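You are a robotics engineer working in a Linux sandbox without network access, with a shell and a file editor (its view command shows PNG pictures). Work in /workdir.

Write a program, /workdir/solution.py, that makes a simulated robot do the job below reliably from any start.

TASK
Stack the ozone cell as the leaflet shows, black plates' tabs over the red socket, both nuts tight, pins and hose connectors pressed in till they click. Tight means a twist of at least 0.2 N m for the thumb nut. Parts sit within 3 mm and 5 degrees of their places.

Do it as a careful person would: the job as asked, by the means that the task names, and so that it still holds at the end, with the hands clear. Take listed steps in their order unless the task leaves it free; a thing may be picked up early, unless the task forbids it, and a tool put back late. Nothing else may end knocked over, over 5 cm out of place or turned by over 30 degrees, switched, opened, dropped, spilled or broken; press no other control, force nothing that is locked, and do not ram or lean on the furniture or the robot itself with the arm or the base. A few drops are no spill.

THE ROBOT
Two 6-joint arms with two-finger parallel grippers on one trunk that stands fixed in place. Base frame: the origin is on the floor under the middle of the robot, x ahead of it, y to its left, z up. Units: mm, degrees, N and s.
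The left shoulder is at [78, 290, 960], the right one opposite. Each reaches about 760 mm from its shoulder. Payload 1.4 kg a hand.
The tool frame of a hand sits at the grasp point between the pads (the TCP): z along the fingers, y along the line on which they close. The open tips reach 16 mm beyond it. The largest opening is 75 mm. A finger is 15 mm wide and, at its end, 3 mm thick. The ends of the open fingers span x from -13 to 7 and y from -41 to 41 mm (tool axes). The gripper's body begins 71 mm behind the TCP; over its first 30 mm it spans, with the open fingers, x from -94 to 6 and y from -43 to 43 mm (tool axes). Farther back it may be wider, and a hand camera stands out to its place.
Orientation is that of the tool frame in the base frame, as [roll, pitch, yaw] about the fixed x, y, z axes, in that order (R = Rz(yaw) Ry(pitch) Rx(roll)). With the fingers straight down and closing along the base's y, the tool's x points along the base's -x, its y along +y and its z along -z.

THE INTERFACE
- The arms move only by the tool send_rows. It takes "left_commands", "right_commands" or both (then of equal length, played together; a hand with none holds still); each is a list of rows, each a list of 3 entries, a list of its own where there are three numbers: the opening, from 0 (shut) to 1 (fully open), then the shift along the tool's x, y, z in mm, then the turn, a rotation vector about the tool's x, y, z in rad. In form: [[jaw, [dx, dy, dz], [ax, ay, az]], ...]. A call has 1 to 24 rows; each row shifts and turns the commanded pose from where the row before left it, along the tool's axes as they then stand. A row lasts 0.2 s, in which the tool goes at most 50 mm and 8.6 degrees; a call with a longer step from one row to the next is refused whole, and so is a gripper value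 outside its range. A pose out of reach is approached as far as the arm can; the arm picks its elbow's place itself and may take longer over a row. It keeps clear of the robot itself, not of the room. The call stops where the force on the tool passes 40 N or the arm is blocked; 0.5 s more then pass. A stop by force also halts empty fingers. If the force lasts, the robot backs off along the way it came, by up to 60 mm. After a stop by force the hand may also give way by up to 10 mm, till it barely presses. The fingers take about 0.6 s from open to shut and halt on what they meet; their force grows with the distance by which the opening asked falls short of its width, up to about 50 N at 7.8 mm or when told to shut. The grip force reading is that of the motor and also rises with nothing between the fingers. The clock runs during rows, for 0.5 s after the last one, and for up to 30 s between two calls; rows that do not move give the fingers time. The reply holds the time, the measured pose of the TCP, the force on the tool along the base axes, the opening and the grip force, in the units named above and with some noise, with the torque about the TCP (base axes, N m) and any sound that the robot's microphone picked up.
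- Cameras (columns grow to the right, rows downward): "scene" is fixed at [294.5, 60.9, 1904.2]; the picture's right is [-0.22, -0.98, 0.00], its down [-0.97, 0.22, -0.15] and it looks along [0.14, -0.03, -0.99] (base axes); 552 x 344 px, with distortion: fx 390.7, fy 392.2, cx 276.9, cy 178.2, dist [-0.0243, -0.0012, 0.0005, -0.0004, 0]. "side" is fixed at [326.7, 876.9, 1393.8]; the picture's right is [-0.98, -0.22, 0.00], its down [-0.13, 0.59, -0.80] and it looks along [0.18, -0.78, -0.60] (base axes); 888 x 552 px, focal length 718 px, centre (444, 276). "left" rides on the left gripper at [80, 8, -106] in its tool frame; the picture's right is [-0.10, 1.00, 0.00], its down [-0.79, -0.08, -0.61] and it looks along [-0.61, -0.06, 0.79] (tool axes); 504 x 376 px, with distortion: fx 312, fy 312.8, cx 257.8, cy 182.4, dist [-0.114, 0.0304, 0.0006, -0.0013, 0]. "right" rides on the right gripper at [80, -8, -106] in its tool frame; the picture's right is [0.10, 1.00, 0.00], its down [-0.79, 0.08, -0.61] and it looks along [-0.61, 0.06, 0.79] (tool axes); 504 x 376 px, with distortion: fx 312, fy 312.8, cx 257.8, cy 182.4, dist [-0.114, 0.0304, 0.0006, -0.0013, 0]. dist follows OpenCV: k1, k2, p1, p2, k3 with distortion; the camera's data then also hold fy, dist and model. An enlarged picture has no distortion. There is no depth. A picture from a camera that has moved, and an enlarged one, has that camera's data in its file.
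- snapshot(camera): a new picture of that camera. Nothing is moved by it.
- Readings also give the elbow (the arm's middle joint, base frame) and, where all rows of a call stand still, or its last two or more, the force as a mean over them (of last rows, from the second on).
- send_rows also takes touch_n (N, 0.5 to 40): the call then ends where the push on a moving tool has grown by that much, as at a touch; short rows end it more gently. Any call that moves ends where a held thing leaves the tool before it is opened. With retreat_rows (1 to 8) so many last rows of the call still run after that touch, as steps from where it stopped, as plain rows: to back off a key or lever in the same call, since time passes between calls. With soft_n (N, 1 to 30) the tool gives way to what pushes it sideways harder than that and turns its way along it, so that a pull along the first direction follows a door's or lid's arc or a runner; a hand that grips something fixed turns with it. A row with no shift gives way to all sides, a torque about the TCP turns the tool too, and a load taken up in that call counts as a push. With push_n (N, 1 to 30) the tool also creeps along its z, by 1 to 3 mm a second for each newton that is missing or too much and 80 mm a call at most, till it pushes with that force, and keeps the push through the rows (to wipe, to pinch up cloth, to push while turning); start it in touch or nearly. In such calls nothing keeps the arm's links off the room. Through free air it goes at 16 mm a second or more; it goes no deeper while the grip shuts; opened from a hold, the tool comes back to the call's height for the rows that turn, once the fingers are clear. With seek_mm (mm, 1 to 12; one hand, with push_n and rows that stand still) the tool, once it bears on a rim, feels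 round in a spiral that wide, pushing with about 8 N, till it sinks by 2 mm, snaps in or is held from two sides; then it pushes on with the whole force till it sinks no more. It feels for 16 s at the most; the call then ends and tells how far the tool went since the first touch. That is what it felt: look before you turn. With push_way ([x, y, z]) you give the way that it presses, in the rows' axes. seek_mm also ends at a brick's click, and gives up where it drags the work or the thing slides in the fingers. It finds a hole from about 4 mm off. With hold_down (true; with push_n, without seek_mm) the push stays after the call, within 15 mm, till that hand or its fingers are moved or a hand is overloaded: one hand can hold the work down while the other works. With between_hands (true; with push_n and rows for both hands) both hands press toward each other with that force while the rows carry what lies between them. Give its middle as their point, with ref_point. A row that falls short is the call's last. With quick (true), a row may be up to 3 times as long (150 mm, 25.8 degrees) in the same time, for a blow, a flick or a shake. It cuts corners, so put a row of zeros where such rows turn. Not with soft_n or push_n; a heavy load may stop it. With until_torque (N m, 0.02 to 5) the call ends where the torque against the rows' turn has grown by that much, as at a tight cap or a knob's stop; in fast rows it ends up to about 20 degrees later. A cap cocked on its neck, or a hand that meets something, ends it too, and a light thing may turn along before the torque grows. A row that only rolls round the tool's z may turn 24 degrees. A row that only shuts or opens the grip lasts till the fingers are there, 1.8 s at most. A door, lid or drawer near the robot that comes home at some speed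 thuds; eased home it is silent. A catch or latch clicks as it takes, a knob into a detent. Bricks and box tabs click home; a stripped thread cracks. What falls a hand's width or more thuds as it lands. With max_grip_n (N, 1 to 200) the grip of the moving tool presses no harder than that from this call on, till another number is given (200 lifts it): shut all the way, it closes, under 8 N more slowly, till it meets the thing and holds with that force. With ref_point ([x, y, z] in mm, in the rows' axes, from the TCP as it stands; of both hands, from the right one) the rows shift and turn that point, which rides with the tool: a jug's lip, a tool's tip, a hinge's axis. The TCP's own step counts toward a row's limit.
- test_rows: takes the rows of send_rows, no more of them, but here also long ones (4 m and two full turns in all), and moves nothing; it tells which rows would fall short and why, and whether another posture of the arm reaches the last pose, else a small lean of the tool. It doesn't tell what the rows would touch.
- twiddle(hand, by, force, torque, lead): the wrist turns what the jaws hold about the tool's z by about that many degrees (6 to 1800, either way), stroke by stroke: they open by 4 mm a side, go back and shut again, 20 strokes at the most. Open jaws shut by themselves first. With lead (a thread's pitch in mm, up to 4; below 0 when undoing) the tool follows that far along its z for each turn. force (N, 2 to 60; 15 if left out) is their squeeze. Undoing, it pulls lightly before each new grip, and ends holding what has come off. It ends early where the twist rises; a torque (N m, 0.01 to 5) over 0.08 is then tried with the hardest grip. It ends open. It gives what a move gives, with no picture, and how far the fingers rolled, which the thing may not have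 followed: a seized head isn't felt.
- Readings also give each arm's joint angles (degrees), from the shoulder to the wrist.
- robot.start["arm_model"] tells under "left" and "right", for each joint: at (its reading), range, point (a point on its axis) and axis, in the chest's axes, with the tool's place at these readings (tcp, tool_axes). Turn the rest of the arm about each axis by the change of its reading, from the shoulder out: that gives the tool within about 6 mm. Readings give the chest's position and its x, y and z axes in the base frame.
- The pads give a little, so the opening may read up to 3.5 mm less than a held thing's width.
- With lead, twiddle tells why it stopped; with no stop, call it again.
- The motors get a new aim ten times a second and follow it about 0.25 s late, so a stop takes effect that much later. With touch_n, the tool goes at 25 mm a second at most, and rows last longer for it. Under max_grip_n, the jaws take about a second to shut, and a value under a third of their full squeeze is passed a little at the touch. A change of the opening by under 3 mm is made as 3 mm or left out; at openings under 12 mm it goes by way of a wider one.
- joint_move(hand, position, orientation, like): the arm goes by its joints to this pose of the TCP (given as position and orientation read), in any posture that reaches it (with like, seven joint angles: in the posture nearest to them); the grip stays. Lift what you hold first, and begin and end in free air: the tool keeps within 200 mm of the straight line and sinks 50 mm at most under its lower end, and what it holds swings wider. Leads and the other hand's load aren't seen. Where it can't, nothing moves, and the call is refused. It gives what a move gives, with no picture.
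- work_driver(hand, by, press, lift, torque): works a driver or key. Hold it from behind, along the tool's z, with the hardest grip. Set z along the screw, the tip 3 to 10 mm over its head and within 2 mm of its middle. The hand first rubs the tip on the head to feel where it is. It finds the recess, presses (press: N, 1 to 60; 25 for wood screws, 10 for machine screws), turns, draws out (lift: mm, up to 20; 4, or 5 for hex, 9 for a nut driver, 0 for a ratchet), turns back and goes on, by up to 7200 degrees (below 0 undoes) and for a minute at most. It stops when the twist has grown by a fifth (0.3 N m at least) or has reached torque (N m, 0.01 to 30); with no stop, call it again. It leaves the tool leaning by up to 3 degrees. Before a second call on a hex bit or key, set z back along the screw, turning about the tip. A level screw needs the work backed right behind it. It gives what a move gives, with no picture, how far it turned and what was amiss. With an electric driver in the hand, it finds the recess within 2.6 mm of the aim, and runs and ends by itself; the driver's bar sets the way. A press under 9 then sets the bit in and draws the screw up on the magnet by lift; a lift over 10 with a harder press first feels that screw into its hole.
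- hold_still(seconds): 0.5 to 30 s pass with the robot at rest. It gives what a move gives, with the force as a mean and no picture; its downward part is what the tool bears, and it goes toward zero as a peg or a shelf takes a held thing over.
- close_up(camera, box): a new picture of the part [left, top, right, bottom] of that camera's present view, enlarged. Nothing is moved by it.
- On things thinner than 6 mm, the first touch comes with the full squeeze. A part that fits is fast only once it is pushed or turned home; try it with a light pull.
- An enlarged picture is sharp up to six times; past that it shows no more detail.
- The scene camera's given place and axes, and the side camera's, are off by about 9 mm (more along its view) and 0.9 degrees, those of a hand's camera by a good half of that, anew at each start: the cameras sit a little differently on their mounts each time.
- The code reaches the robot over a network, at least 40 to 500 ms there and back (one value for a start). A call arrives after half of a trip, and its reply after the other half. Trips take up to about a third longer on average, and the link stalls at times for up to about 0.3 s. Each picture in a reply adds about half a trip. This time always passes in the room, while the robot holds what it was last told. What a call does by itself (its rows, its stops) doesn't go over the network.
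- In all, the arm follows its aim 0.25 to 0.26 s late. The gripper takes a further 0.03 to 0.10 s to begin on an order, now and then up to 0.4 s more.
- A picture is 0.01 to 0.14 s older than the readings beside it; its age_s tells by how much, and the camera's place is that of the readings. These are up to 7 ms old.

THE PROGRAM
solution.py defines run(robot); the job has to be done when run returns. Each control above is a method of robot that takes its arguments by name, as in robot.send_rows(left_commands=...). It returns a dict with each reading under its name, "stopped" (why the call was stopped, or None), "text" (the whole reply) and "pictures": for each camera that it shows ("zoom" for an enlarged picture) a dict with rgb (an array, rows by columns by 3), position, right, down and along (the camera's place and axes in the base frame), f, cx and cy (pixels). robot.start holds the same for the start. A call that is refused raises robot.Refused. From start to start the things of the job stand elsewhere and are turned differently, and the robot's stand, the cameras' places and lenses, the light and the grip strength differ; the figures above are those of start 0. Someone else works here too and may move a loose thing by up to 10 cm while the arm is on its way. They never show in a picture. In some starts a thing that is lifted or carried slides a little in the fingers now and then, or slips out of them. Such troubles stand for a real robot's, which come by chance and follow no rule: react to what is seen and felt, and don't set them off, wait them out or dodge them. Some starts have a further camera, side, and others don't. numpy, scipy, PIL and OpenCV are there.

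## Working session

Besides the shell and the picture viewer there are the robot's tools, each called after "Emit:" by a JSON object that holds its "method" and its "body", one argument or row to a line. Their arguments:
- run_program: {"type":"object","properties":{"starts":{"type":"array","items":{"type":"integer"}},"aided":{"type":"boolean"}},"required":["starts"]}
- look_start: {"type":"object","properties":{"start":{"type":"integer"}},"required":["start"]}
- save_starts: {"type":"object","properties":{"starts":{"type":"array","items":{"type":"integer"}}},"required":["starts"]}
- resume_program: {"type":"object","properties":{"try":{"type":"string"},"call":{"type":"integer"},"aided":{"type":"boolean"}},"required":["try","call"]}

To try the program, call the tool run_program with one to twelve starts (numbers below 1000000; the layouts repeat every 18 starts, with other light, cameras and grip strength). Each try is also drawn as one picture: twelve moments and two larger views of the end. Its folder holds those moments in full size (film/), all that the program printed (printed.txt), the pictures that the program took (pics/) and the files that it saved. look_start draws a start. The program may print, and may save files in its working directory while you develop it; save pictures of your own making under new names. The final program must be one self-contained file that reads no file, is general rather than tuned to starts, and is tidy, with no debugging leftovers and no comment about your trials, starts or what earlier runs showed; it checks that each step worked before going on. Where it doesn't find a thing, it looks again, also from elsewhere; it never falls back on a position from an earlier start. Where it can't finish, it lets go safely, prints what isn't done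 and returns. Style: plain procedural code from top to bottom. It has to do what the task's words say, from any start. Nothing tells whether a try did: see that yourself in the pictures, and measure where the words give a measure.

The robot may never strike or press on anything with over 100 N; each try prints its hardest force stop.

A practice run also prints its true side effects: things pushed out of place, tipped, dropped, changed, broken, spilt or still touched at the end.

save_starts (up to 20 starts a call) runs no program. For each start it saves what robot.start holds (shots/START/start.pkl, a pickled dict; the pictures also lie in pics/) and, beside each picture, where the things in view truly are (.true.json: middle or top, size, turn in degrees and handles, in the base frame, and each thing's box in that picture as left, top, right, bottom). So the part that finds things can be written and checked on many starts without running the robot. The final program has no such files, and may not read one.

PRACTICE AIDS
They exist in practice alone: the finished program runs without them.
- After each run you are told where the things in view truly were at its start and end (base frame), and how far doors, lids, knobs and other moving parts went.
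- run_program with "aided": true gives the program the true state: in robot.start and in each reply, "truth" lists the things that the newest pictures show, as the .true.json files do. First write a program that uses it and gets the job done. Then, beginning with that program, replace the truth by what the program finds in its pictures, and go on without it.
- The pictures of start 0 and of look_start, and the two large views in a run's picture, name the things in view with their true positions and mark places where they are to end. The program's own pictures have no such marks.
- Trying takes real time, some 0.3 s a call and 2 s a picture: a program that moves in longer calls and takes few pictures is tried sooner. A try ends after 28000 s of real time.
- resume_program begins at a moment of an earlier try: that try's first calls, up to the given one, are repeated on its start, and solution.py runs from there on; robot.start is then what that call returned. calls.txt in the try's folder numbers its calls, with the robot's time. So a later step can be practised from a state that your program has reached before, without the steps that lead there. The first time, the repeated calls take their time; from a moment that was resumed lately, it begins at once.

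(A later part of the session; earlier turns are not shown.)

```bash
cd /workdir && cat src/75_fitting.py src/77_plugs.py
```

```text
# ---------------------------------------------------------------- putting parts in their places

LEDGE_Z = 77.0


def base_pose():
    return things('base')[0]['T']


def height_of(T):
    return (inv(base_pose()) @ T)[2, 3]


def held_height(hand):
    return height_of(tool(hand) @ ARM[hand]['held']['grip'])


def place_for(move):
    return move['spot']['host']['T'] @ move['place']


def tool_over(move, z, dx=0.0, dy=0.0, turn=0.0):
    """The tool pose that holds the part over its place at height z, shifted along the base's axes and turned."""
    T = place_for(move)
    T = shifted(T, base_pose()[:3, :3] @ [dx, dy, z - height_of(T)]) @ pose(rz(turn))
    return T @ inv(ARM[move['hand']]['held']['grip'])


def look_at_work(hand, slipped=False):
    """Find the base and the part in the fingers; True where the part shows."""
    thing = ARM[hand]['held']
    loosen(thing, np.r_[0.4, 0.1, 0.4, rad([0.3, 1, 0.3])])
    if slipped:
        loosen(thing, [3, 0.7, 3, 0.15 if thing['kind'] == 'gasket' else 0.03, 0.1, 0.02])
    pic = photo(hand)
    seen = observe_all(pic)
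    dbg('base', [t['kind'] for t in seen], S['last fit'][1:], deg(offsets(hand)), pic=pic)
    motion_of(thing)
    if thing['kind'] in PINS and slipped:
        pic = photo(hand, thing['T'][:3, 3], 40)
        measure(pic, thing, [pose(ry(rad(a))) for a in np.arange(-12, 12.1, 2)], 1.0)
        dbg('tip', pic=pic)
    if thing['kind'] not in FLAT:
        pic = photo(hand, middle_of(thing['kind'], thing['T']), 105 if thing['kind'] in PINS else 70)
    found = measure(pic, thing, slips_of(thing) * slipped, min(0.9, thing['share'] - 0.04))
    dbg('near', pic=pic)
    return found


def view_of_place(move, z):
    """A tool pose near the one over the place from which the camera sees the base past the part."""
    hand, over = move['hand'], tool_over(move, z)
    if ARM[hand]['held']['kind'] in FLAT:
        return ([T for T in (tool_over(move, z, 0, dy) for dy in (50, -50)) if np.isfinite(strain(hand, T))] + [over])[0]
    mount, maps = ARM[hand]['mount'], height_maps()
    back = -unit((over @ mount)[:3, 2] * [1, 1, 0])
    target = apply(base_pose(), [0.6 * (inv(base_pose()) @ place_for(move))[0, 3], 0, 60])
    excess = max(deg(np.arcsin(-over[2, 0])) - 30, 0)
    ways = [(d, up, a) for d in range(0, 151, 30) for up in (0, 25) for a in np.arange(0, excess + 1, 10)]
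    views = np.array([shifted(over @ pose(ry(rad(a))), back * d + UP * up) for d, up, a in ways])
    rows = np.array([pixels(ARM[hand]['lens'], apply(inv(T @ mount), target))[1] for T in views])
    room = headroom(maps, views, *hand_points(hand, width(hand)))[1]
    cost = np.maximum(70 - rows, 0) + np.array(ways) @ [0.07, 0.04, -0.5] + strain(hand, views) / 5 + 1000 * (room < 5)
    return views[cost.argmin()]


def bring_over(move, z):
    """Carry the held part to height z over its place, and look at both on the way."""
    hand = move['hand']
    thing = ARM[hand]['held']
    view = view_of_place(move, z)
    travel(hand, joints_for(hand, view))
    hover(hand, view, 0, np.zeros((1, 3)), 99, tries=1)
    still_held(hand)
    if not look_at_work(hand, True):
        raise Trouble(f'the {thing["kind"]} does not show in the fingers')
    if thing['kind'] not in FLAT:
        line(hand, tool_over(move, z), 15)


def off_place(move, q):
    """How far the held part is from its place along the base's x and y, at these joint readings."""
    T = true_pose(move['hand'], q) @ ARM[move['hand']]['held']['grip']
    return (T - place_for(move))[:3, 3] @ base_pose()[:3, :2]


def likeliest(move, misses, capture):
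    """Where to try next, by the spread of the estimate and by the tries that bore on a rim."""
    host = move['spot']['host']
    J = motion_of(ARM[move['hand']]['held']) - carried(motion_of(host), (place_for(move) - host['T'])[:3, 3])
    J = base_pose()[:3, :2].T @ J[:3]
    grid = np.mgrid[-7:7.1:0.25, -7:7.1:0.25].transpose(1, 2, 0)
    chance = (1 + (grid @ np.linalg.inv(J @ S['P'] @ J.T + 0.6 * np.eye(2)) * grid).sum(-1) / 4) ** -3
    for q in misses:
        chance *= 1 - 0.9 * np.exp(-(norm(grid - off_place(move, q), axis=-1) / capture) ** 4)
    return grid.reshape(-1, 2)[cv2.GaussianBlur(chance, (0, 0), 2.4 * capture).argmax()]


def push_on(move, forces):
    """Press the held part down harder and harder and follow it as it sinks; True where it snaps in."""
    hand, before = move['hand'], S['snaps']
    tip, offset = ARM[hand]['held']['grip'][:3, 3], off_place(move, read_joints(hand))
    try:
        for force in [*forces, 0]:
            force *= S['snaps'] == before
            bear_down(hand, joints_for(hand, tool_over(move, held_height(hand), *offset)), force, tip)
            dbg('push', force, where(hand))
            if force == 0:
                break
    except Stopped:
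        still_held(hand)
    return S['snaps'] > before


def enter(move, mouth, depth, capture, forces=()):
    """Lower the held part by depth past the height mouth, trying round about where it bears on a rim."""
    hand = move['hand']
    thing = ARM[hand]['held']
    large = thing['kind'] in FLAT
    points = apply(thing['grip'], [[-STUD_X, 0, 0], [STUD_X, 0, 0]] if large else [[0, 0, 0]])
    misses = []
    for k in range(12):
        dx, dy = likeliest(move, misses, capture)
        miss = hover(hand, tool_over(move, mouth, dx, dy), 7 if large else 5, points, 0.5 if large else 0.35)
        if miss > 3:
            raise Trouble('the arm does not come to rest where it should')
        sink(hand, held_height(hand) - mouth + (4 if forces else depth + 6))
        dbg('land', k, dx, dy, miss, where(hand), width(hand))
        misses.append(read_joints(hand))
        start = held_height(hand) if forces else mouth
        if forces:
            push_on(move, forces)
        still_held(hand)
        if held_height(hand) < max(start, mouth - 3) - depth:
            return
        if large or k % 3 == 0:
            look_at_work(hand, large or k > 0)
        if not large:
            absorb_touch(thing, mouth)
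        dbg('  at', where(hand))
        play(hand, [swung(hand, joints_for(hand, tool_over(move, mouth)), 8)] * 3, pace=0.3)
    raise Trouble(f'the {thing["kind"]} does not go into its place')


def over_the_studs(move):
    """Thread a flat part or a bush over the studs and let it go on the stack."""
    hand = move['hand']
    thing = ARM[hand]['held']
    bring_over(move, STUD_Z + 18)
    enter(move, STUD_Z, 6, 1.4)
    shifts = [(0, 0, 0), (0, 3, 0), (0, -3, 0), (3, 0, 0), (-3, 0, 0), (0, 0, 2), (0, 0, -2)]
    for dx, dy, turn in shifts + [(dx * 1.7, dy * 1.7, turn * 1.7) for dx, dy, turn in shifts]:
        line(hand, tool_over(move, LEDGE_Z + 5, dx, dy, rad(turn)), 4)
        line(hand, tool_over(move, max(LEDGE_Z - 12, move['place'][2, 3]), dx, dy, rad(turn)), 4)
        dbg('ledge', dx, dy, turn, held_height(hand), S['reply'][hand + '_force'])
        if held_height(hand) < LEDGE_Z - 3:
            break
        if dy:
            look_at_work(hand, True)
    else:
        raise Trouble(f'the {thing["kind"]} sticks on the studs')
    line(hand, tool_over(move, move['place'][2, 3] + move['drop'] + 1), 4)
    dbg('low', move['place'][2, 3], held_height(hand), S['reply'][hand + '_force'], width(hand))
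    let_go(hand, move['grip']['opening'], base_pose() @ move['place'], 'set')
    rise(hand, 40)
    pic = photo(hand)
    observe_all(pic)
    set_pose(thing, thing['T'], 1.5, 1.5, np.r_[4, rad([3, 3])])
    share = observe(pic, thing)
    dbg('set', share, twist(inv(base_pose() @ move['place']) @ thing['T']) * [1, 1, 1, 57, 57, 57], pic=pic)


# ---------------------------------------------------------------- the thumb nuts

NUT_START, NUT_END, NUT_OPENING = 84.0, 78.0, 42.0
TIGHT = 0.2


def onto_the_thread(move):
    """Slip a nut over its stud, down to where its thread begins."""
    hand = move['hand']
    bring_over(move, STUD_Z + 14)
    enter(move, STUD_Z, 4, 1.1)
    line(hand, tool_over(move, NUT_START - 4), 3)
    dbg('low', held_height(hand), S['reply'][hand + '_force'])
    let_go(hand, NUT_OPENING, base_pose() @ flat(*move['place'][:2, 3], NUT_START), 'set')
    rise(hand, 30)


def longest_stroke(nut):
    """The hand, the grip and the turn of the longest easy clockwise stroke."""
    maps, turns, best = height_maps(nut), turns_of('nut'), (-np.inf,)
    for hand in SIDE:
        for lean in range(-30, 41, 5):
            G = turns @ grip([0, 0, 11], 0, lean, 0, 26, 9.5, 0)['G']
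            Ts = nut['T'] @ G
            easy = (strain(hand, Ts) < 12) & (headroom(maps, Ts, *hand_points(hand, NUT_OPENING))[0] > 5)
            for j in range(len(turns)):
                n = min(int(np.argmin(np.roll(easy[::-1], j + 1))) - 1, 12)
                best = max(best, (n - abs(lean) / 6, hand, G[j], rad(15 * n)), key=lambda b: b[0])
    if best[3] < rad(40):
        raise Trouble('there is no room to turn the nut')
    return best[1:]


def turn_to(hand, nut, G, start, end, step, **options):
    """Turn the hand about the nut's axis, clockwise from one angle to another."""
    angles = np.r_[np.linspace(start, end, int(abs(end - start) / step) + 2)[1:], end]
    play(hand, [joints_for(hand, nut['T'] @ pose(rz(-a)) @ G) for a in angles], **options)


def turned_by(hand, nut, G):
    return np.pi / 2 - wrap(yaw_of(inv(nut['T']) @ tool(hand) @ inv(G)) + np.pi / 2)


def twisted(hand, nut, G, start, end, step, torque):
    """Turn the nut on; True where it stops the hand with this torque."""
    try:
        turn_to(hand, nut, G, start, end, step, until_torque=torque)
    except Stopped as stop:
        if 'torque' not in str(stop):
            raise
        return True
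    return False


def screw_down(nut):
    """Turn a nut stroke by stroke till it is tight."""
    hand, G, stroke = longest_stroke(nut)
    use(hand)
    jaws(hand, NUT_OPENING)
    travel(hand, risen(hand, joints_for(hand, nut['T'] @ G), 40))
    observe_all(photo(hand))
    lower_onto(hand, nut['T'] @ G, 25, np.zeros((1, 3)))
    stops = 0
    for _ in range(int(8 * 2 * np.pi / stroke)):
        if not 21 < jaws(hand, 0) < 29:
            raise Trouble('the fingers missed the nut')
        height = height_of(nut['T'])
        # The aim lies a little low, which presses the nut onto its thread.
        low = dict(nut, T=raised(nut['T'], -3))
        stopped = twisted(hand, low, G, 0, stroke, rad(6.5 if height > NUT_END + 1 else 4.5), 1.5 * TIGHT)
        stops = stops + 1 if stopped else 0
        done = turned_by(hand, nut, G)
        # Where the fingers slip before twice the twist is reached, three stops in a row will do.
        tight = stopped and done < stroke - rad(10) and twisted(hand, low, G, done, min(done + rad(35), stroke), rad(1.5), 2 * TIGHT)
        done = turned_by(hand, nut, G)
        dbg('stroke', height, deg(done), stops, tight, S['reply'][hand + '_moment'][2])
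        nut['T'] = raised(nut['T'], -min(done / (2 * np.pi), max(height - NUT_END, 0)))
        turn_to(hand, nut, G, done, done, 1)
        jaws(hand, NUT_OPENING)
        if (tight or stops > 2) and height < NUT_END + 2.5:
            rise(hand, 35)
            unsettle(0.5, 0.5)
            return
        turn_to(hand, nut, G, done, 0, rad(6.5))
        retrim(hand, 0.5)
    raise Trouble('the nut does not get tight')
# ---------------------------------------------------------------- pins and hose connectors

TAB_Z = {'red pin': 44.5, 'black pin': 51.3}
PRESS = (4, 8, 11, 14, 17, 20, 23, 26, 29)


def lean_of(hand):
    return deg(np.arccos(-tool(hand)[2, 2]))


def peck(move, high, low, enough, forces=()):
    """Dip the held part from one height to another, round about its place, till it gets below enough."""
    hand = move['hand']
    about = [heading(a)[:2] * r for r in (1.5, 3) for a in rad([0, 120, 240, 180, 300, 60])]
    for dx, dy in [(0, 0), (0, 0)] + about:
        if held_height(hand) < enough:
            break
        line(hand, tool_over(move, high, dx, dy), 3)
        dbg(' up', dx, dy, where(hand))
        line(hand, tool_over(move, low, dx, dy), 2)
        dbg('peck', where(hand), true_of(hand))
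        if forces and held_height(hand) > enough:
            push_on(move, forces)
        still_held(hand)
    return held_height(hand) < enough


def leave_plug(move, snapped):
    """Let go of a plug that is home or stands in its hole."""
    hand = move['hand']
    thing = ARM[hand]['held']
    T = place_for(move)
    T = raised(T, home_height(move) + (0 if snapped else 1 if thing['kind'] in PINS else 3) - height_of(T))
    let_go(hand, move['grip']['opening'], T, 'set' if snapped else 'standing')
    unsettle(1.0, 0.3)
    rise(hand, 40, 5)
    dbg('left', snapped, T[:3, 3], true_of(hand, thing))


def home_height(move):
    return SOCKET_Z - 12 if ARM[move['hand']]['held']['kind'] in PINS else height_of(move['spot']['host']['T']) + 4


def plug_in(move):
    """Put a pin or a connector into its hole. A hand that leans far cannot press hard and leaves it standing there."""
    hand = move['hand']
    thing = ARM[hand]['held']
    bring_over(move, STUD_Z + 12)
    dbg('over', where(hand), true_of(hand))
    upright, before = lean_of(hand) < 37, S['snaps']
    if thing['kind'] in PINS:
        enter(move, TAB_Z[thing['kind']], 4, 2.8)
        if not peck(move, TAB_Z[thing['kind']] - 3, SOCKET_Z - 2, SOCKET_Z + 3):
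            raise Trouble('the pin does not pass the tabs')
        if not peck(move, SOCKET_Z + 4, SOCKET_Z - 10, SOCKET_Z - 3.5, (4, 7)):
            raise Trouble('the pin does not find its socket')
    else:
        enter(move, home_height(move) + 14, 3.5, 1.2, (3, 6, 8))
    if S['snaps'] == before:
        push_on(move, PRESS if upright else PRESS[:3] if thing['kind'] in PINS else (6, 10, 12, 14))
    leave_plug(move, S['snaps'] > before)


def press_home(thing, goal):
    """Take a plug that stands in its hole with an upright hand and press it in."""
    grips, maps = grips_for('standing ' + thing['kind']), height_maps(thing)
    options = []
    for hand in SIDE:
        cost, G, _ = rate(hand, thing['kind'], grips, spot_at(thing['T'], 30), maps, True)
        options += [(c + g['cost'], hand, dict(g, G=turned)) for c, g, turned in zip(cost, grips, G)]
    cost, hand, g = min(options, key=lambda o: o[0])
    if np.isinf(cost):
        raise Trouble(f'no hand can press the {thing["kind"]} home')
    move = {'hand': hand, 'grip': g, 'spot': goal, 'turned': inv(goal['T']) @ thing['T'] @ g['G'], 'final': True}
    dbg('press', thing['kind'], cost, move=(thing, dict(move, drop=0)))
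    set_pose(thing, thing['T'], 1.5, 1.0, np.r_[2, rad([1, 1])])
    before = S['snaps']
    take(thing, move)
    dbg('gripped', where(hand), true_of(hand))
    leave_plug(move, push_on(move, PRESS) or S['snaps'] > before)
    if thing['state'] != 'set':
        raise Trouble(f'the {thing["kind"]} has not clicked')
```

```bash
cd /workdir && cat src/80_job.py; cat dev/debug.py dev/m1.py; cat build.sh
```

```text
# ---------------------------------------------------------------- the job

STEPS = ([(kind, 0) for kind in ['gasket', 'black plate', 'gasket', 'grey plate'] * 2 + ['gasket', 'end plate']]
         + [('bush', 1), ('bush', -1), ('nut', 1), ('nut', -1), ('red pin', 1), ('black pin', -1),
            ('connector', 1), ('connector', -1)])


def level_for(step):
    return BED_Z + sum(THICK.get(kind, 0) for kind, _ in STEPS[:step])


def goal_for(kind, step):
    """Where the next part of this kind is to go, from this step on."""
    step = min((k for k in range(len(STEPS)) if STEPS[k][0] == kind), key=lambda k: (k < step, k))
    return goal_of(*STEPS[step], level_for(step))


def neighbours(thing):
    """The loose parts round a thing, the nearest first."""
    parts = [(norm(middle_of(t['kind'], t['T']) - middle_of(thing['kind'], thing['T'])), t)
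             for t in things(*FLAT, *PLUGS, 'nut', 'bush', state='loose') if t is not thing]
    return [t for distance, t in sorted(parts, key=lambda p: p[0]) if distance < 150]


def heights_over(other, thing):
    """How high those points of another part are that lie over or under a flat part."""
    x, y, z = apply(inv(thing['T']) @ other['T'], points_of(other['shape'], 4)).T
    return z[(np.abs(x) < 75) & (np.abs(y) < 26) & (thing['kind'] in FLAT)]


def move_aside(other, thing, step):
    cost, move = plan(other, goal_for(other['kind'], step), away=thing['T'][:3, 3])
    return cost, other, move


def first_move(thing, step):
    """Cost, part and move with which to begin on a part; what lies on it or in its way goes first."""
    near = neighbours(thing)
    for other in near:
        over = heights_over(other, thing)
        if len(over) and other['doubtful']:
            return -1000.0, other, None
        if len(over) and over.min() > -1.5:
            return move_aside(other, thing, step)
    cost, move = best_move(thing, goal_for(thing['kind'], step))
    for other in near[:3] * bool(np.isinf(cost)):
        other['state'] = 'lost'
        cost, move = best_move(thing, goal_for(thing['kind'], step))
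        other['state'] = 'loose'
        if np.isfinite(cost):
            aside = move_aside(other, thing, step)
            return (cost + aside[0], *aside[1:]) if np.isfinite(aside[0]) else (cost + 1000, thing, move)
    return cost, thing, move


def choose(step):
    """Which part to move next for a step, and how. One that lies in front of the next plate goes first."""
    kind = STEPS[step][0]
    following = [k for k, _ in STEPS[step + 1:] if k in FLAT[1:3]][:1] if kind in FLAT else []
    options = []
    for thing in things(kind, state='loose'):
        cost, moved, move = first_move(thing, step)
        in_front = any(norm((t['T'] - thing['T'])[:2, 3]) < 100 for t in things(*following, state='loose'))
        options.append((cost - 400 * in_front - 500 * (thing is S.get('in work')), thing, moved, move))
    if not options or np.isinf(min(o[0] for o in options)):
        raise Trouble(f'no {kind} can be reached')
    _, S['in work'], moved, move = min(options, key=lambda o: o[0])
    return moved, move


def carry_out(thing, move):
    dbg('move', len(S['placed']), thing['kind'], thing['T'][:3, 3], move=(thing, move))
    thing['failed'].append(move)
    if 'hook' in move:
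        drag(thing, move)
    elif take(thing, move):
        lift(move['hand'])
        if not move['final']:
            lay_down(move)
        else:
            (plug_in if thing['kind'] in PLUGS else onto_the_thread if thing['kind'] == 'nut' else over_the_studs)(move)
    thing['failed'].pop()


def bring(step):
    """Bring a part to its place, by way of other places where one grip does not do; gives the part."""
    kind = STEPS[step][0]
    for _ in range(9):
        for thing in [t for t in things(kind, state='loose') if t['doubtful']]:
            inspect(thing)
        thing, move = choose(step)
        if thing['doubtful']:
            inspect(thing)
            continue
        carry_out(thing, move)
        if thing['state'] != 'loose':
            return thing
    raise Trouble(f'the {kind} does not get to its place')


def shut_off(thing):
    """Whether a part could hardly be taken once the stack is built."""
    maps, grips = height_maps(thing, True), grips_for(thing['kind'])
    spots = [spot_at(shifted(thing['T'], base_pose()[:3, 1] * d), 12) for d in (-8, 8)]
    return any(all(np.isinf(rate(hand, thing['kind'], grips, spot, maps, True)[0]).all() for hand in SIDE) for spot in spots)


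def fetch_from_behind():
    """Lay those parts elsewhere that the stack would shut off."""
    for thing in things('end plate', 'bush', 'nut', 'connector', state='loose'):
        if norm((thing['T'] - base_pose())[:2, 3]) < 260 and shut_off(thing):
            if thing['doubtful'] and not inspect(thing):
                continue
            cost, _, move = move_aside(thing, thing, 0)
            if np.isfinite(cost):
                carry_out(thing, move)


def do_step(step):
    """Do what is left of a step."""
    kind, slot = STEPS[step]
    if step not in S['placed']:
        S['placed'][step] = bring(step)
    thing = S['placed'][step]
    if kind == 'nut':
        for nut in [thing] + [t for t in things('nut', state='set') if t is not thing]:
            screw_down(nut)
    if thing['state'] == 'standing':
        press_home(thing, goal_of(kind, slot))


def get_clear(hand):
    """Take a hand up from the work, and put down what it still holds."""
    arm = ARM[hand]
    thing = arm['held']
    placed = any(t is thing for t in S['placed'].values())
    if thing is not None and (placed or width(hand) < 0.7 * thing['across']):
        thing.update(T=thing['home'] if placed else tool(hand) @ thing['grip'], state='standing' if placed else 'lost')
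        arm['held'] = None
    if arm['held'] is None and arm['jaw'] == 0 and width(hand) > 4:
        jaws(hand, width(hand) + 10)
    arm.update(trim=np.zeros(6), push=np.zeros(6))
    if not parked(hand):
        rise(hand, 60)
    if arm['held'] is not None:
        put_aside(hand)


def recover(count):
    """After a mishap: get the hands clear and look at everything again."""
    for hand in SIDE:
        for _ in range(3):
            try:
                get_clear(hand)
                break
            except Trouble as trouble:
                dbg('TROUBLE clearing', trouble)
    survey(110 if count % 2 else 135)


def attempt(action, *arguments):
    """Do something, and start it anew after each mishap, a few times over."""
    for count in range(6):
        try:
            if count:
                recover(count)
            return action(*arguments)
        except Trouble as trouble:
            print('Trying again:', trouble)
            dbg('TROUBLE', trouble)
    raise Trouble('too many mishaps in a row')


def missing():
    return [kind for kind, count in NEEDED.items() if sum(t['state'] != 'lost' for t in things(kind)) < count]


def look_round():
    for swing in (110, 135, 80):
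        if missing():
            survey(swing)
    if not things('base') or not things('rack'):
        raise Trouble('the cell base and the racks are not found')
    for hand in SIDE:
        if not ARM[hand]['learnt']:
            learn_arm(hand)


def run(robot):
    begin(robot)
    done = 0
    try:
        attempt(look_round)
        attempt(fetch_from_behind)
        for step in range(len(STEPS)):
            attempt(do_step, step)
            done += 1
    except (Trouble, robot.Refused) as trouble:
        print(f'Stopped: {trouble}. Not done:', ', '.join(kind for kind, _ in STEPS[done:]))
    for hand in SIDE:
        try:
            get_clear(hand)
            park(hand)
        except (Trouble, robot.Refused) as trouble:
            print(f'The {hand} hand is not clear:', trouble)
import pickle, time, traceback
np.set_printoptions(precision=1,suppress=True,linewidth=200)
D={'calls':0,'n':0,'t0':time.time(),'log':[]}
def draw(pic,items,k=1):
    im=cv2.resize(pic['rgb'][:,:,::-1],None,fx=k,fy=k,interpolation=cv2.INTER_CUBIC)
    for shape,T,col in items:
        P,uv,n=edge_points(pic,shape,T,6)
        for u in (uv+.5)*k-.5: cv2.circle(im,(int(u[0]*16),int(u[1]*16)),8,col,-1,cv2.LINE_AA,4)
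    return im
def desc(thing,m):
    if 'hook' in m:
        T=thing['T']@m['hook']; return '%s-drag%d(l%d,o%d)'%(m['hand'][0],norm(m['shift']),deg(np.arccos(-T[2,2])),m['opening'])
    T=thing['T']@m['grip']['G']; U=m['spot']['T']@m['turned']; f=lambda T:'%d/%d'%(round(deg(np.arcsin(-T[2,0]))),round(deg(np.arcsin(T[2,1]))))
    return '%s[w%d %s>%s d%d]%s'%(m['hand'][0],m['grip']['across'],f(T),f(U),m['drop'],'' if m['final'] else '@%d,%d,%d'%tuple(m['spot']['T'][:3,3]))
def fmt(a):
    if isinstance(a,(float,np.floating)): return '%.2f'%a if abs(a)<10 else '%.1f'%a
    if isinstance(a,(tuple,list)): return '('+' '.join(map(fmt,a))+')'
    return ' '.join(str(a).split()).replace('[ ','[')
def dbg(*a,pic=None,move=None):
    s=' '.join(map(fmt,a))
    if move: s+=' '+desc(*move)
    if pic is not None:
        name='p%03d'%pic.get('no',D['calls']); s+=' <%s>'%name
        d={k:v for k,v in pic.items() if isinstance(k,str) and k not in('gx','gy','screens')}
        d['C']=camera_of(pic)[0]; back=inv(d['C']); items=[]
        for t in THINGS:
            if t['state']=='held': motion_of(t); items.append((t['shape'],back@t['T'],(0,255,255),t['kind']))
            elif t['state'] in('loose','lost') or t['kind'] not in FLAT[:3] or t is S.get('in work'): items.append((t['shape'],back@t['T'],(0,255,0),t['kind']))
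        d['things']=[(i[3],i[1]) for i in items]; pic['screens']=[]
        if 'hand' in pic: d['mount']=ARM[pic['hand']]['mount']
        pickle.dump(d,open(name+'.pkl','wb')); cv2.imwrite(name+'.jpg',draw(pic,[i[:3] for i in items],1.5))
    open('log.txt','a').write('%d %s\n'%(D['calls'],s))
_call,_call_camera=call,call_camera
def call(name,**a):
    D['calls']+=1; D['n']+=1
    if D['n']>D.get('limit',1300) or time.time()-D['t0']>D.get('real',5000): raise RuntimeError('limit')
    r=_call(name,**a)
    for h in SIDE:
        if h+'_commands' in a and 'trim' in ARM[h]: D['log'].append((D['calls'],h,ARM[h]['q'].copy(),ARM[h]['trim'].copy(),ARM[h]['way'].copy(),ARM[h]['push'].copy(),read_joints(h),r[h+'_force'],r[h+'_moment'],r[h+'_grip_width'],ARM[h]['held'] is not None))
    x=[l for l in r['text'].split('\n') if l.strip() and ('short' in l or not l.strip().startswith(('left','right','chest','clock','stops so far')))]
    if name not in('snapshot','close_up') and (x or r['stopped']): dbg('  TEXT',' / '.join(x)[:260])
    return r
def call_camera(name,**a):
    D['calls']+=1; return _call_camera(name,**a)
_photo=photo
def photo(*a,**k):
    p=_photo(*a,**k); p['no']=D['calls']; return p
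def checkpoint(name):
    S['reply']=dict(S['reply'],pictures={}); pickle.dump(({k:v for k,v in S.items() if k not in('robot',) and not(isinstance(k,tuple))},ARM,THINGS,D['calls']),open('ck_%s.pkl'%name,'wb')); pickle.dump(D['log'],open('joints.pkl','wb'))
    dbg('CK',name,'clock',S['reply']['clock'],'real %.0f'%(time.time()-D['t0']))
def restore(robot,path):
    s,a,t,D['calls']=pickle.load(open('/workdir/runs/'+path+'.pkl','rb')); S.clear(); S.update(s,robot=robot); S.setdefault('snaps',0); ARM.clear(); ARM.update(a); THINGS[:]=t
    for x in THINGS: x['shape']=SHAPE[x['kind']]; x.setdefault('failed',[])
def side(name,P,half=60,cam='side'):
    sd=S['views'][cam]; u,v=pixels(sd,apply(inv(given_pose(sd)),np.array(P,float)))
    p=call_camera('close_up',camera=cam,box=[int(u-half*1.6),int(v-half),int(u+half*1.6),int(v+half)]); cv2.imwrite(name+'.jpg',p['rgb'][:,:,::-1])
def opening_moves(robot):
    begin(robot); S['views']={k:{a:b for a,b in v.items() if a!='rgb'} for k,v in robot.start['pictures'].items()}
    survey(); dbg('survey',[t['kind'] for t in THINGS].__len__())
    for h in SIDE: learn_arm(h)
    checkpoint('start')
def guarded(f):
    def run(robot):
        try: f(robot)
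        except Exception: dbg('EXC',traceback.format_exc()[-700:]); checkpoint('exc'); print('EXC')
    return run
NAMES={'red pin':'red terminal pin','black pin':'black terminal pin','connector':'hose connector','nut':'thumb nut'}
def where(hand):
    B=base_pose(); T=inv(B)@tool(hand)@ARM[hand]['held']['grip']
    return '%s tilt%s F%s'%(T[:3,3],deg(T[:2,2]),np.array(S['reply'][hand+'_force'])@B[:3,:3])
def true_of(hand,thing=None):
    if not D.get('aided'): return ''
    thing=thing or ARM[hand]['held']; motion_of(thing); p=middle_of(thing['kind'],thing['T'])
    r=S['robot'].snapshot(camera=hand); D['calls']+=1
    c=[(norm(t['centre']-p),np.array(t['centre']),t['tilt']) for t in r.get('truth',[]) if t['name']==NAMES[thing['kind']]]
    if not c: return 'TRUE ?'
    d,c,tilt=min(c,key=lambda c:c[0]); return 'TRUE %s tilt %d err %s'%(c,tilt,p-c)
_passable=passable
def passable(hand,path):
    D['calls']+=1; ok=_passable(hand,path)
    if not ok: dbg('BODY',hand,deg(path[0]),deg(path[-1]))
    return ok
D["limit"]=1500; D["real"]=3300
_do_step=do_step
def do_step(step):
    if 'views' not in S: S['views']={k:{a:b for a,b in v.items() if a!='rgb'} for k,v in S['robot'].start['pictures'].items()}; checkpoint('start')
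    _do_step(step); checkpoint(str(step))
run=guarded(run)
#!/bin/bash
# ./build.sh            -> final program
# ./build.sh dev/x.py   -> library + debugging hooks + test main
cd /workdir
if [ -z "$1" ]; then python3 - <<'P'
import glob
open('solution.py','w').write('\n\n'.join(open(f).read().strip('\n')+'\n' for f in sorted(glob.glob('src/*.py'))))
P
else (for f in src/*.py; do cat $f; echo; echo; done; cat dev/debug.py; for f in "$@"; do cat $f; done) > solution.py; fi
python3 -m py_compile solution.py
```

```bash
cd /workdir && cat src/55_survey.py; cat src/10_geometry.py | head -170
```

```text
# ---------------------------------------------------------------- finding things with the overhead camera

NEEDED = {'base': 1, 'gasket': 5, 'black plate': 2, 'grey plate': 2, 'end plate': 1, 'bush': 2, 'nut': 2,
          'red pin': 1, 'black pin': 1, 'connector': 2}
FURNITURE = {'rack': 2, 'small rack': 1, 'holder': 1}
CELL, CORNER, CELLS = 1.5, np.array([-80.0, -800.0]), (680, 1160)
MAP_Z = 757.0


def level_grid(z, every=1):
    x, y = np.mgrid[:CELLS[0]:every, :CELLS[1]:every] * CELL + CORNER[:, None, None]
    return np.stack([x, y, np.full(x.shape, z)], -1)


def largest_hull(mask, narrowest):
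    mask = cv2.morphologyEx(mask.astype(np.uint8), cv2.MORPH_OPEN, np.ones((narrowest, narrowest)))
    _, labels, stats, _ = cv2.connectedComponentsWithStats(mask)
    largest = (labels == 1 + stats[1:, 4].argmax()).astype(np.uint8)
    return cv2.fillConvexPoly(largest, cv2.convexHull(cv2.findNonZero(largest)), 1) > 0


def overhead_tiles():
    """Enlarged overhead pictures that together show the table as far as the arms reach."""
    wide = call_camera('snapshot', camera='scene')
    P = level_grid(TABLE, 6)
    uv = pixels(wide, apply(inv(camera_of(wide)[0]), P))
    c = sample(cv2.GaussianBlur(wide['rgb'], (0, 0), 1), uv).astype(float)
    bluish = (c[..., 2] > 0.9 * c[..., 1]) & (c[..., 2] > 0.98 * c[..., 0]) & (c[..., 1] > 45)
    mat = largest_hull(bluish, 3)
    near = np.minimum(*[norm(P[..., :2] - shoulder(h)[:2], axis=-1) for h in SIDE]) < 770
    U, whole = uv[mat & near], np.array(wide['rgb'].shape[1::-1])
    low, high = np.maximum(U.min(0) - 5, 0), np.minimum(U.max(0) + 5, whole)
    size = whole * 1.25 * wide['f'] / (wide['position'][2] - TABLE)
    count = np.ceil((high - low - 0.15 * size) / (0.85 * size)).astype(int).clip(1)
    corners = [np.maximum([u, v], 0) for u in np.linspace(low[0], high[0] - size[0], count[0])
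               for v in np.linspace(low[1], high[1] - size[1], count[1])]
    return [call_camera('close_up', camera='scene', box=[int(v) for v in np.r_[c, np.minimum(c + size, whole)]])
            for c in corners if ((U > c) & (U < c + size)).all(1).sum() > 30]


def inset(pic, P):
    """Pixels of points in an overhead picture, and how far they lie inside its border."""
    uv = pixels(pic, apply(inv(camera_of(pic)[0]), P))
    return uv, np.minimum(uv, np.array(pic['rgb'].shape[1::-1]) - 1 - uv).min(-1)


def like_mat(colour):
    return (np.abs(np.log(colour[..., :2] / colour[..., 2:])) < [0.17, 0.13]).all(-1)


def table_map(tiles):
    """The tiles as one picture of the table from straight above, with the mat's colour as one; and where the mat is."""
    P = level_grid(MAP_Z)
    total, weight = np.zeros(P.shape), np.zeros(CELLS)
    for pic in tiles:
        uv, inside = inset(pic, P)
        total += inside.clip(0, 20)[..., None] * sample(pic['rgb'], uv)
        weight += inside.clip(0, 20)
    image = total / np.maximum(weight, 1e-6)[..., None] + 4
    image /= np.median(image[(weight > 0) & (image[..., 2] > image[..., 0])], axis=0)
    mat = largest_hull(like_mat(image) & (weight > 0), 7) & (weight > 0)
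    image[~mat] = 1
    return image.astype(np.float32), mat


def cells_of(P):
    """Column and row in the map at which points show."""
    eye = S['eye']
    P = eye + (P - eye) * ((MAP_Z - eye[2]) / (P[..., 2:] - eye[2]))
    return ((P[..., :2] - CORNER) / CELL)[..., ::-1]


def place_of(cell, z):
    P = np.r_[np.array(cell[::-1]) * CELL + CORNER, MAP_Z]
    return S['eye'] + (P - S['eye']) * (z - S['eye'][2]) / (MAP_Z - S['eye'][2])


def colour_at(image, T, points):
    return np.median(sample(image, cells_of(apply(T, points))[None])[0], axis=0)


def paint(mask, T, x0, x1, y0, y1, value=1):
    corners = cells_of(apply(T, [[x0, y0, 0], [x1, y0, 0], [x1, y1, 0], [x0, y1, 0]]))
    cv2.fillConvexPoly(mask, corners.round().astype(np.int32), value)


def strips(image):
    """Places and turns of all outlines as large as a gasket or plate."""
    shade = cv2.GaussianBlur(np.log(image), (0, 0), 0.8)
    gx, gy = (cv2.Sobel(shade, cv2.CV_32F, *d, scale=1 / 8) for d in ((1, 0), (0, 1)))
    xx, xy, yy = (gx * gx).sum(2), (gx * gy).sum(2), (gy * gy).sum(2)
    best, turn = np.zeros(CELLS, np.float32), np.zeros(CELLS)
    for a in rad(np.arange(0, 180, 3)):
        u, v = np.array([np.sin(a), np.cos(a)]), np.array([np.cos(a), -np.sin(a)])
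        across, along = (np.sqrt(np.abs(xx * n[0] ** 2 + 2 * xy * n[0] * n[1] + yy * n[1] ** 2)) for n in (v, u))
        sides = []
        for edge, way, out, half, off in ((across - along, u, v, 72, 26), (along - across, v, u, 24, 75)):
            kernel = np.zeros((101, 101), np.float32)
            cv2.line(kernel, *[tuple(int(c) for c in (50 + k * way * half / CELL).round()) for k in (-1, 1)], 1)
            edge = cv2.dilate(edge.clip(0) / (edge.clip(0) + 0.04), np.ones((2, 2))).astype(np.float32)
            run_of_edge = cv2.filter2D(edge, -1, kernel / kernel.sum())
            sides += [cv2.warpAffine(run_of_edge, np.c_[np.eye(2), k * out * off / CELL - 0.5], CELLS[::-1])
                      for k in (-1, 1)]
        score = np.abs(sides[0] * sides[1]) ** 0.5 * np.abs(sides[2] * sides[3]) ** 0.25
        turn[score > best] = a
        best = np.maximum(best, score)
    found = []
    while len(found) < 25 and best.max() > 0.25:
        row, column = np.unravel_index(best.argmax(), CELLS)
        found.append(((column, row), turn[row, column]))
        paint(best, pose(rz(turn[row, column]), place_of((column, row), MAP_Z)), -60, 60, -20, 20, 0)
    return found


def kind_of_strip(image, cell, turn):
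    """What such an outline is, by its colours, and its pose; None where it is none of the parts."""
    T = pose(rz(turn), place_of(cell, MAP_Z))
    rim = [[x, y, 0] for x in (-66, -50, -24, 0, 24, 50, 66) for y in (-20, 20)]
    body = colour_at(image, T, rim)
    if np.median(np.abs(np.log(sample(image, cells_of(apply(T, rim))[None])[0] / body + 1e-6))) > 0.08:
        return None
    if body[0] > 1.85 * body[1]:
        return 'gasket', T
    if not 1.03 < body[0] / body[2] < 1.65:
        return None
    if all(colour_at(image, T, circle(x, 0, 6, 0, 3)[0]).mean() < 0.78 * body.mean() for x in (-PORT_X, PORT_X)):
        return 'end plate', pose(rz(turn), place_of(cell, TABLE + 12) - UP * 12)
    tab = [[x, y, 0] for x in (80, 85, 90, 104) for y in (-8, 8)]
    unlike = [np.abs(np.log(colour_at(image, T @ pose(rz(k)), tab) / body)).max() for k in (0, np.pi)]
    if min(unlike) < 0.2:
        return 'black plate' if body[1] < 0.75 else 'grey plate', T @ pose(rz(np.pi * np.argmin(unlike)))
    ways = [pose(rz(turn + k), place_of(cell, TABLE + FEET + BED_Z) - UP * BED_Z) for k in (0, np.pi)]
    sockets = [colour_at(image, B, circle(SOCKET_X, 0, 6.5, SOCKET_Z, 3)[0]) for B in ways]
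    redness = [c[0] / c[1] for c in sockets]
    return ('base', ways[int(np.argmax(redness))]) if max(redness) > 1.6 and body[1] > 1.1 else None


def round_about(image, cell, radius):
    return sample(image, cell + circle(0, 0, 1, 0, 0.5)[0][None, :, :2] * radius / CELL)[0]


def stands_out(shade, cell, radius):
    """By how much a round patch exceeds what lies round it, on most sides."""
    return float(np.percentile(round_about(shade, cell, radius - 3) - round_about(shade, cell, radius + 5), 35))


def holes(shade):
    """Middles of all small dark spots."""
    depth = np.min([cv2.warpAffine(shade, np.c_[np.eye(2), heading(a)[:2] * 5.7 / CELL], CELLS[::-1])
                    for a in np.arange(8) * np.pi / 4], axis=0) - shade
    depth[:20] = depth[-20:] = depth[:, :20] = depth[:, -20:] = 0
    return np.argwhere((depth > 0.2) & (depth == cv2.dilate(depth, np.ones((9, 9)))))[:, ::-1]


def blobs(mask, narrowest):
    """Middle, turn, length and breadth (mm) of each patch that is at least so narrow."""
    disc = cv2.getStructuringElement(cv2.MORPH_ELLIPSE, (int(narrowest / CELL) | 1,) * 2)
    mask = cv2.morphologyEx(mask.astype(np.uint8), cv2.MORPH_OPEN, disc)
    found = []
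    for contour in cv2.findContours(mask, cv2.RETR_EXTERNAL, cv2.CHAIN_APPROX_NONE)[0]:
        middle, (a, b), angle = cv2.minAreaRect(contour)
        found.append((middle, rad(90 - angle if a > b else -angle), (max(a, b) + 1) * CELL, (min(a, b) + 1) * CELL))
    return found


def filled(mask, gap):
    disc = cv2.getStructuringElement(cv2.MORPH_ELLIPSE, (int(gap / CELL) | 1,) * 2)
    return cv2.morphologyEx(mask.astype(np.uint8), cv2.MORPH_CLOSE, disc)


def find_large(image, taken):
    """The base, the flat parts, the racks and the pins' holder; marks where they lie."""
    red, green, blue = image.transpose(2, 0, 1)
    wood = ((red > 1.65 * blue) & (red > 1.15 * green)).astype(np.uint8)
    found = []
    for kind, T in filter(None, (kind_of_strip(image, *strip) for strip in strips(image))):
        if all(norm((T - U)[:2, 3]) > 45 for _, U in found):
            found.append((kind, T))
            paint(taken, T, *((-122, 122, -52, 52) if kind == 'base' else (-77, 77, -28, 28)))
            paint(taken, T, 0, 111 if kind in ('black plate', 'grey plate') else 0, -14, 14)
    plain_wood = wood * (red < 1.8 * green)
    wood[cv2.dilate(taken, np.ones((3, 3))) > 0] = 0
    for i, (kind, T) in enumerate(found):
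        if kind in FLAT[:3]:
            beside = np.zeros(CELLS, np.uint8)
            paint(beside, T, -60, 60, -42, 42)
            if (plain_wood * beside).sum() * CELL ** 2 > 350:
                paint(wood, T, -59, 59, -37, 37)
            else:
                found[i] = kind, pose(T[:3, :3], place_of(cells_of(T[:3, 3]), TABLE))
    wood = filled(wood, 13)
    for middle, turn, length, breadth in blobs(wood, 100):
        if 270 < length < 360 and breadth < 150:
            found.append(('rack', pose(rz(turn + np.pi / 2), place_of(middle, MAP_Z) - UP * 17)))
            paint(wood, raised(found[-1][1], 17), -68, 68, -170, 170, 0)
    for middle, turn, length, breadth in blobs(wood, 31):
        if 150 < length < 245 and breadth < 90:
            found.append(('holder', pose(rz(turn), place_of(middle, TABLE + 25) - UP * 25)))
            paint(taken, raised(found[-1][1], 25), -102, 102, -26, 26)
        elif 100 < length < 140 and 50 < breadth < 95:
            found.append(('small rack', pose(rz(turn), place_of(middle, MAP_Z) - UP * 17)))
    return found


def floor_under(cell, large, rise):
    """Height of what a point rests on that shows in this cell and lies so high over its support."""
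    tops = [TABLE]
    for kind, T in large:
        for _, low, high, _ in (s for s in SHAPE[kind] if s[0] == 'box'):
            p = apply(inv(T), place_of(cell, T[2, 3] + high[2] + rise))[:2]
            if (p > low[:2] + 1).all() and (p < high[:2] - 1).all():
                tops.append(T[2, 3] + high[2])
    return max(tops)


def laid(kind, cell, way, large, shown=99):
    """The pose of a lying pin or connector whose middle shows in this cell, as it rests on what is under it.

    Only so much of its length is shown; the rest is hidden under something.
    """
    rods = [s for s in SHAPE[kind] if s[0] == 'rod']
    half = rods[-1][5] / 2
    along = np.arange(1, 2 * half, 2.0)
    radii = [max(s[3] for s in rods if s[4] <= d <= s[5]) for d in along]
    out = np.clip(along - half, 3 - shown / 2, shown / 2 - 3)
    lowest = np.array([r + floor_under(cell + d * way[1::-1] / CELL, large, r) for d, r in zip(out, radii)])
    slopes = np.tan(rad(np.arange(-30, 31)))
    heights = (lowest - np.outer(slopes, along - half)).max(1)
    axis = unit(way + UP * slopes[heights.argmin()])
    return pose(rz(np.arctan2(way[1], way[0])) @ ry(np.arccos(axis[2])), place_of(cell, heights.min()) - half * axis)


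def shaft_of(image, cell):
    """How clearly a pin's shaft runs from a handle that shows in this cell, and the way from its tip to the handle."""
    ways = [heading(a) for a in rad(np.arange(0, 360, 3))]
    lines = np.array([[cell + (np.outer(np.arange(-66, -15, 3), way) + np.cross(UP, way) * aside)[:, 1::-1] / CELL
                       for aside in (0, -6, 6)] for way in ways])
    shade = np.log(sample(image, lines.reshape(len(ways), -1, 2)) + 0.05).reshape(*lines.shape[:3], 3)
    contrast = np.percentile(norm(shade[:, 1:] - shade[:, :1], axis=-1).min(1), 25, axis=1)
    return contrast.max(), ways[contrast.argmax()]


def find_small(image, taken, large):
    """Connectors, pins, nuts and bushes, the likeliest first."""
    red, green, blue = cv2.GaussianBlur(image, (0, 0), 0.7).transpose(2, 0, 1)
    found = []
    bright_blue = filled(blue > 1.6 * red, 5)
    for middle, turn, length, breadth in blobs(bright_blue, 5):
        if 30 < length < 60 and 11 < breadth < 25:
            ways = [laid('connector', middle, heading(a), large, length) for a in (turn, turn + np.pi)]
            barb = [[0, y, z] for y in np.arange(-9, 9.1) for z in np.arange(34.0, 45)]
            bulk = [sample(bright_blue * 100, cells_of(apply(T, barb))[None]).mean() for T in ways]
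            found.append((length / 47, 'connector', ways[int(np.argmax(bulk))]))
    for kind, mask, shade in (('red pin', red > 2.1 * green, np.log(red / green)),
                              ('black pin', (green < 0.7) & (red < 1.7 * blue), -np.log(green))):
        for H in (T for k, T in large if k == 'holder'):
            heads = apply(H, [[x, y, 77] for x in np.arange(-105, 106, 1.5) for y in np.arange(-18, 19, 1.5)])
            scores = [stands_out(shade, c, 8) * mask[int(c[1]), int(c[0])] for c in cells_of(heads)]
            found.append((max(scores), kind, pose(p=heads[np.argmax(scores)] - UP * 71)))
        if things(kind, state='lost'):
            for middle, _, length, breadth in blobs(filled(mask, 5), 9):
                if 17 < length < 34 and 11 < breadth < 23:
                    clarity, way = shaft_of(image, np.array(middle))
                    found.append((clarity, kind, laid(kind, middle - 29 * way[1::-1] / CELL, way, large)))
    for cell in holes(np.log(image.mean(2))):
        rim, clear = round_about(image, cell, 6.2), like_mat(round_about(image, cell, 19)).mean()
        colour, hole = np.median(rim, axis=0), image[cell[1], cell[0]].mean()
        if taken[cell[1], cell[0]] or clear < 0.35 or np.log(rim / colour).std(0).max() > 0.3:
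            continue
        if colour[1] > 1.35 * colour[2] and colour[0] < 1.8 * colour[1]:
            top = place_of(cell, floor_under(cell, large, 16) + 16)
            found.append((stands_out(np.log(green / blue), cell, 13), 'nut', pose(p=top - UP * 16)))
        elif 1.04 < colour[0] / colour[2] < 1.6 and hole < 0.7 * colour.mean():
            top = place_of(cell, floor_under(cell, large, 10) + 10)
            found.append((stands_out(np.log(red / blue / green), cell, 9), 'bush', pose(p=top - UP * 10)))
    return [(kind, T) for score, kind, T in sorted(found, key=lambda f: -f[0]) if score > 0.15]


def outline_on(B, mask):
    """The outline of the largest patch of a mask on the table, in the axes B."""
    corners = cv2.convexHull(cv2.findNonZero(largest_hull(mask, 1).astype(np.uint8)))[:, 0]
    return apply(inv(B), [place_of(cell, TABLE) for cell in corners])


def easel_outline(image, taken, B):
    """Outline of the leaflet's easel in the base's axes: what is large, no mat and behind the base."""
    behind = np.zeros(CELLS, np.uint8)
    paint(behind, B, -500, 500, -700, -150)
    mask = cv2.morphologyEx(filled(~like_mat(image), 12) * behind * (taken == 0), cv2.MORPH_OPEN, np.ones((31, 31)))
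    if not mask.any():
        return np.array([[-250, -200, 0], [250, -200, 0], [250, -500, 0], [-250, -500, 0]])
    return outline_on(B, mask)


def end_for_end(T):
    return T @ pose(rx(np.pi), (0, 0, 47.5))


def middle_of(kind, T):
    return apply(T, [0, 0, {'connector': 23, 'red pin': 41, 'black pin': 41}.get(kind, 0)])


def refined(tiles, kind, T):
    """Fit a find's shape in the tile that shows it best: share of edges, tile, pose in that camera, information."""
    pic = max(tiles, key=lambda tile: inset(tile, middle_of(kind, T))[1])
    back = inv(camera_of(pic)[0])
    if kind not in FLAT + ('base', 'bush', 'nut'):
        return 1.0, pic, back @ T, np.diag(1 / np.square([1.5, 1.5, 1.5, 0.04, 0.04, 0.02]))
    prior = [3, 3, 0.5, 0.005, 0.005, 0.03]
    U, share, _, H = fit(pic, SHAPE[kind], back @ T, prior, spans=(3, 2, 1.5, 1.5))
    return share, pic, U, H + np.diag(0.3 / np.square(prior))


def over_cell(p, bases):
    return any((np.abs(apply(inv(B), p))[:2] < [110, 30]).all() for B in bases)


def survey(swing=110):
    """Look at the whole table from above; take up what is new, and what is no longer where it was."""
    for hand in SIDE:
        park(hand, swing)
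    tiles = overhead_tiles()
    S['eye'] = camera_of(tiles[0])[0][:3, 3]
    (image, mat), taken = table_map(tiles), np.zeros(CELLS, np.uint8)
    found = find_large(image, taken)
    built = [t['T'] for t in things('base')]
    found = [(kind, T) for kind, T in found if not over_cell(T[:3, 3], built)]
    found += find_small(image, taken, found + [(t['kind'], t['T']) for t in things('base', 'rack', 'small rack')])
    rated = sorted([(*refined(tiles, kind, T), T, kind) for kind, T in found], key=lambda r: -r[0])
    for kind, count in dict(NEEDED, **FURNITURE).items():
        known = [t for t in THINGS if t['kind'] == kind and t['state'] in ('loose', 'lost')]
        used, new = [], []
        for share, pic, U, H, T, _ in (r for r in rated if r[-1] == kind):
            p = middle_of(kind, T)
            if share < 0.35 or over_cell(p, built) or any(norm(p - other) < 15 for other in used):
                continue
            used.append(p)
            same = [t for t in known if t['state'] == 'loose' and norm((middle_of(kind, t['T']) - p)[:2]) < 12]
            if same:
                known = [t for t in known if t is not same[0]]
            else:
                new.append((pic, U, H, T))
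        for pic, U, H, T in new[:len(known) + count - len(things(kind))]:
            if len(things(kind)) < count:
                thing = add_thing(kind, T, 1)
            else:
                thing = known.pop(int(np.argmin([norm((t['T'] - T)[:2, 3]) + 500 * (t['state'] != 'lost') for t in known])))
            set_pose(thing, T, 40, 10, np.r_[6, rad([8, 8])] if kind == 'connector' else RESTING)
            thing.update(state='loose', doubtful=kind == 'connector' or 'easel' in S)
            absorb(pic, thing, U, H / 4)
    if things('base') and 'easel' not in S:
        S['easel'] = easel_outline(image, taken, base_pose())
        S['mat'] = outline_on(base_pose(), mat)[:, :2].astype(np.float32)
"""Builds the ozone cell: gaskets and plates, end plate, bushes, nuts, pins, hose connectors.

The overhead camera finds the parts roughly. The hand cameras then fit edge models to
them, which also tells how far the arms truly lie from their readings. Every part is
measured in the fingers before it is set down, and looked at again afterwards.
Lengths are in mm; poses are 4 x 4 matrices in the base frame.
"""
import cv2
import numpy as np
from scipy.spatial.transform import Rotation

rad, deg, norm = np.radians, np.degrees, np.linalg.norm
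UP = np.array([0.0, 0.0, 1.0])
TABLE = 740.0
SIDE = {'left': 1.0, 'right': -1.0}
OTHER = {'left': 'right', 'right': 'left'}

S = {}        # the robot, its last reply and the estimate of the arms' errors
ARM = {}      # per hand: commanded pose, jaw, camera mount, what it holds
THINGS = []   # everything known on the table


class Trouble(Exception):
    """A step did not work out."""


class Stopped(Trouble):
    """The robot ended a call early."""


# ---------------------------------------------------------------- geometry

def rx(a):
    c, s = np.cos(a), np.sin(a)
    return np.array([[1, 0, 0], [0, c, -s], [0, s, c]])


def ry(a):
    c, s = np.cos(a), np.sin(a)
    return np.array([[c, 0, s], [0, 1, 0], [-s, 0, c]])


def rz(a):
    c, s = np.cos(a), np.sin(a)
    return np.array([[c, -s, 0], [s, c, 0], [0, 0, 1]])


def rotm(v):
    return cv2.Rodrigues(np.asarray(v, float))[0]


def rotvec(R):
    return Rotation.from_matrix(R).as_rotvec()


def pose(R=np.eye(3), p=(0, 0, 0)):
    T = np.eye(4)
    T[:3, :3], T[:3, 3] = R, p
    return T


def flat(x, y, z, yaw=0.0):
    return pose(rz(yaw), (x, y, z))


def inv(T):
    return pose(T[:3, :3].T, -T[:3, :3].T @ T[:3, 3])


def apply(T, P):
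    return np.asarray(P, float) @ T[:3, :3].T + T[:3, 3]


def nudged(T, x):
    """T, shifted and turned along its own axes by the six numbers x."""
    return T @ pose(rotm(x[3:]), x[:3])


def twist(D):
    return np.r_[D[:3, 3], rotvec(D[:3, :3])]


def shifted(T, v):
    return pose(T[:3, :3], T[:3, 3] + v)


def raised(T, dz):
    return shifted(T, UP * dz)


def yaw_of(T):
    return np.arctan2(T[1, 0], T[0, 0])


def wrap(a):
    return (a + np.pi) % (2 * np.pi) - np.pi


def unit(v):
    return v / norm(v)


def heading(a):
    return np.array([np.cos(a), np.sin(a), 0.0])


def downward(yaw, lean=0.0, way=0.0):
    """Tool axes with the fingers down, turned by yaw, and leant to point toward the azimuth way."""
    return rotm(heading(way - np.pi / 2) * lean) @ rz(yaw) @ np.diag([-1.0, 1.0, -1.0])


# ---------------------------------------------------------------- kinematics

JOINT_LOW = rad([-140, -80, 24, -87, -87, -117])
JOINT_HIGH = rad([140, 115, 164, 87, 87, 117])


def shoulder(hand):
    return np.array([60.0, 300.0 * SIDE[hand], 960.0])


def bearing(hand, p):
    d = p - shoulder(hand)
    return np.arctan2(d[1], d[0])


def reach_to(hand, p):
    return norm((p - shoulder(hand))[:2])


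def forward(hand, q):
    R = rz(q[0])
    p = shoulder(hand) + R @ [20, 0, 0]
    for angle, link in zip(q[1:4], ([0, 0, 264], [-60, 0, 245], [0, 0, 74])):
        R = R @ ry(angle)
        p = p + R @ link
    R = R @ rx(q[4]) @ rz(q[5])
    return pose(R, p + R @ [44, 0, 166.4])


def inverse(hand, T):
    """Joint angles for one tool pose or many, elbow up; NaN where a pose is out of reach."""
    R = T[..., :3, :3]
    w = R @ [-44, 0, -166.4] + T[..., :3, 3] - shoulder(hand)
    turn = np.arctan2(w[..., 1], w[..., 0])
    c, s = np.cos(turn)[..., None], np.sin(turn)[..., None]
    ahead, aside = c * R[..., 0, :] + s * R[..., 1, :], c * R[..., 1, :] - s * R[..., 0, :]
    pitch = np.arctan2(ahead[..., 2], R[..., 2, 2]) % (2 * np.pi)
    r, z = np.hypot(w[..., 0], w[..., 1]) - 20 - 74 * np.sin(pitch), w[..., 2] - 74 * np.cos(pitch)
    fore = np.hypot(60, 245)
    c = (r * r + z * z - 264 ** 2 - fore ** 2) / (2 * 264 * fore)
    bend = np.where(np.abs(c) <= 1, np.arccos(c.clip(-1, 1)), np.nan)
    upper = np.arctan2(r, z) - np.arctan2(fore * np.sin(bend), 264 + fore * c)
    elbow = bend + np.arctan2(60, 245)
    return np.stack([turn, upper, elbow, pitch - upper - elbow,
                     -np.arcsin(aside[..., 2].clip(-1, 1)), np.arctan2(aside[..., 0], aside[..., 1])], -1)


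def jacobian(hand, q):
    """Motion of the TCP and turn of the tool, in base axes, for each joint."""
    T = forward(hand, q)
    J = np.zeros((6, 6))
    for j, e in enumerate(np.eye(6) * 1e-5):
        U = forward(hand, q + e)
        D = U[:3, :3] @ T[:3, :3].T
        J[:, j] = np.r_[U[:3, 3] - T[:3, 3], D[2, 1], D[0, 2], D[1, 0]] / 1e-5
    return J
```

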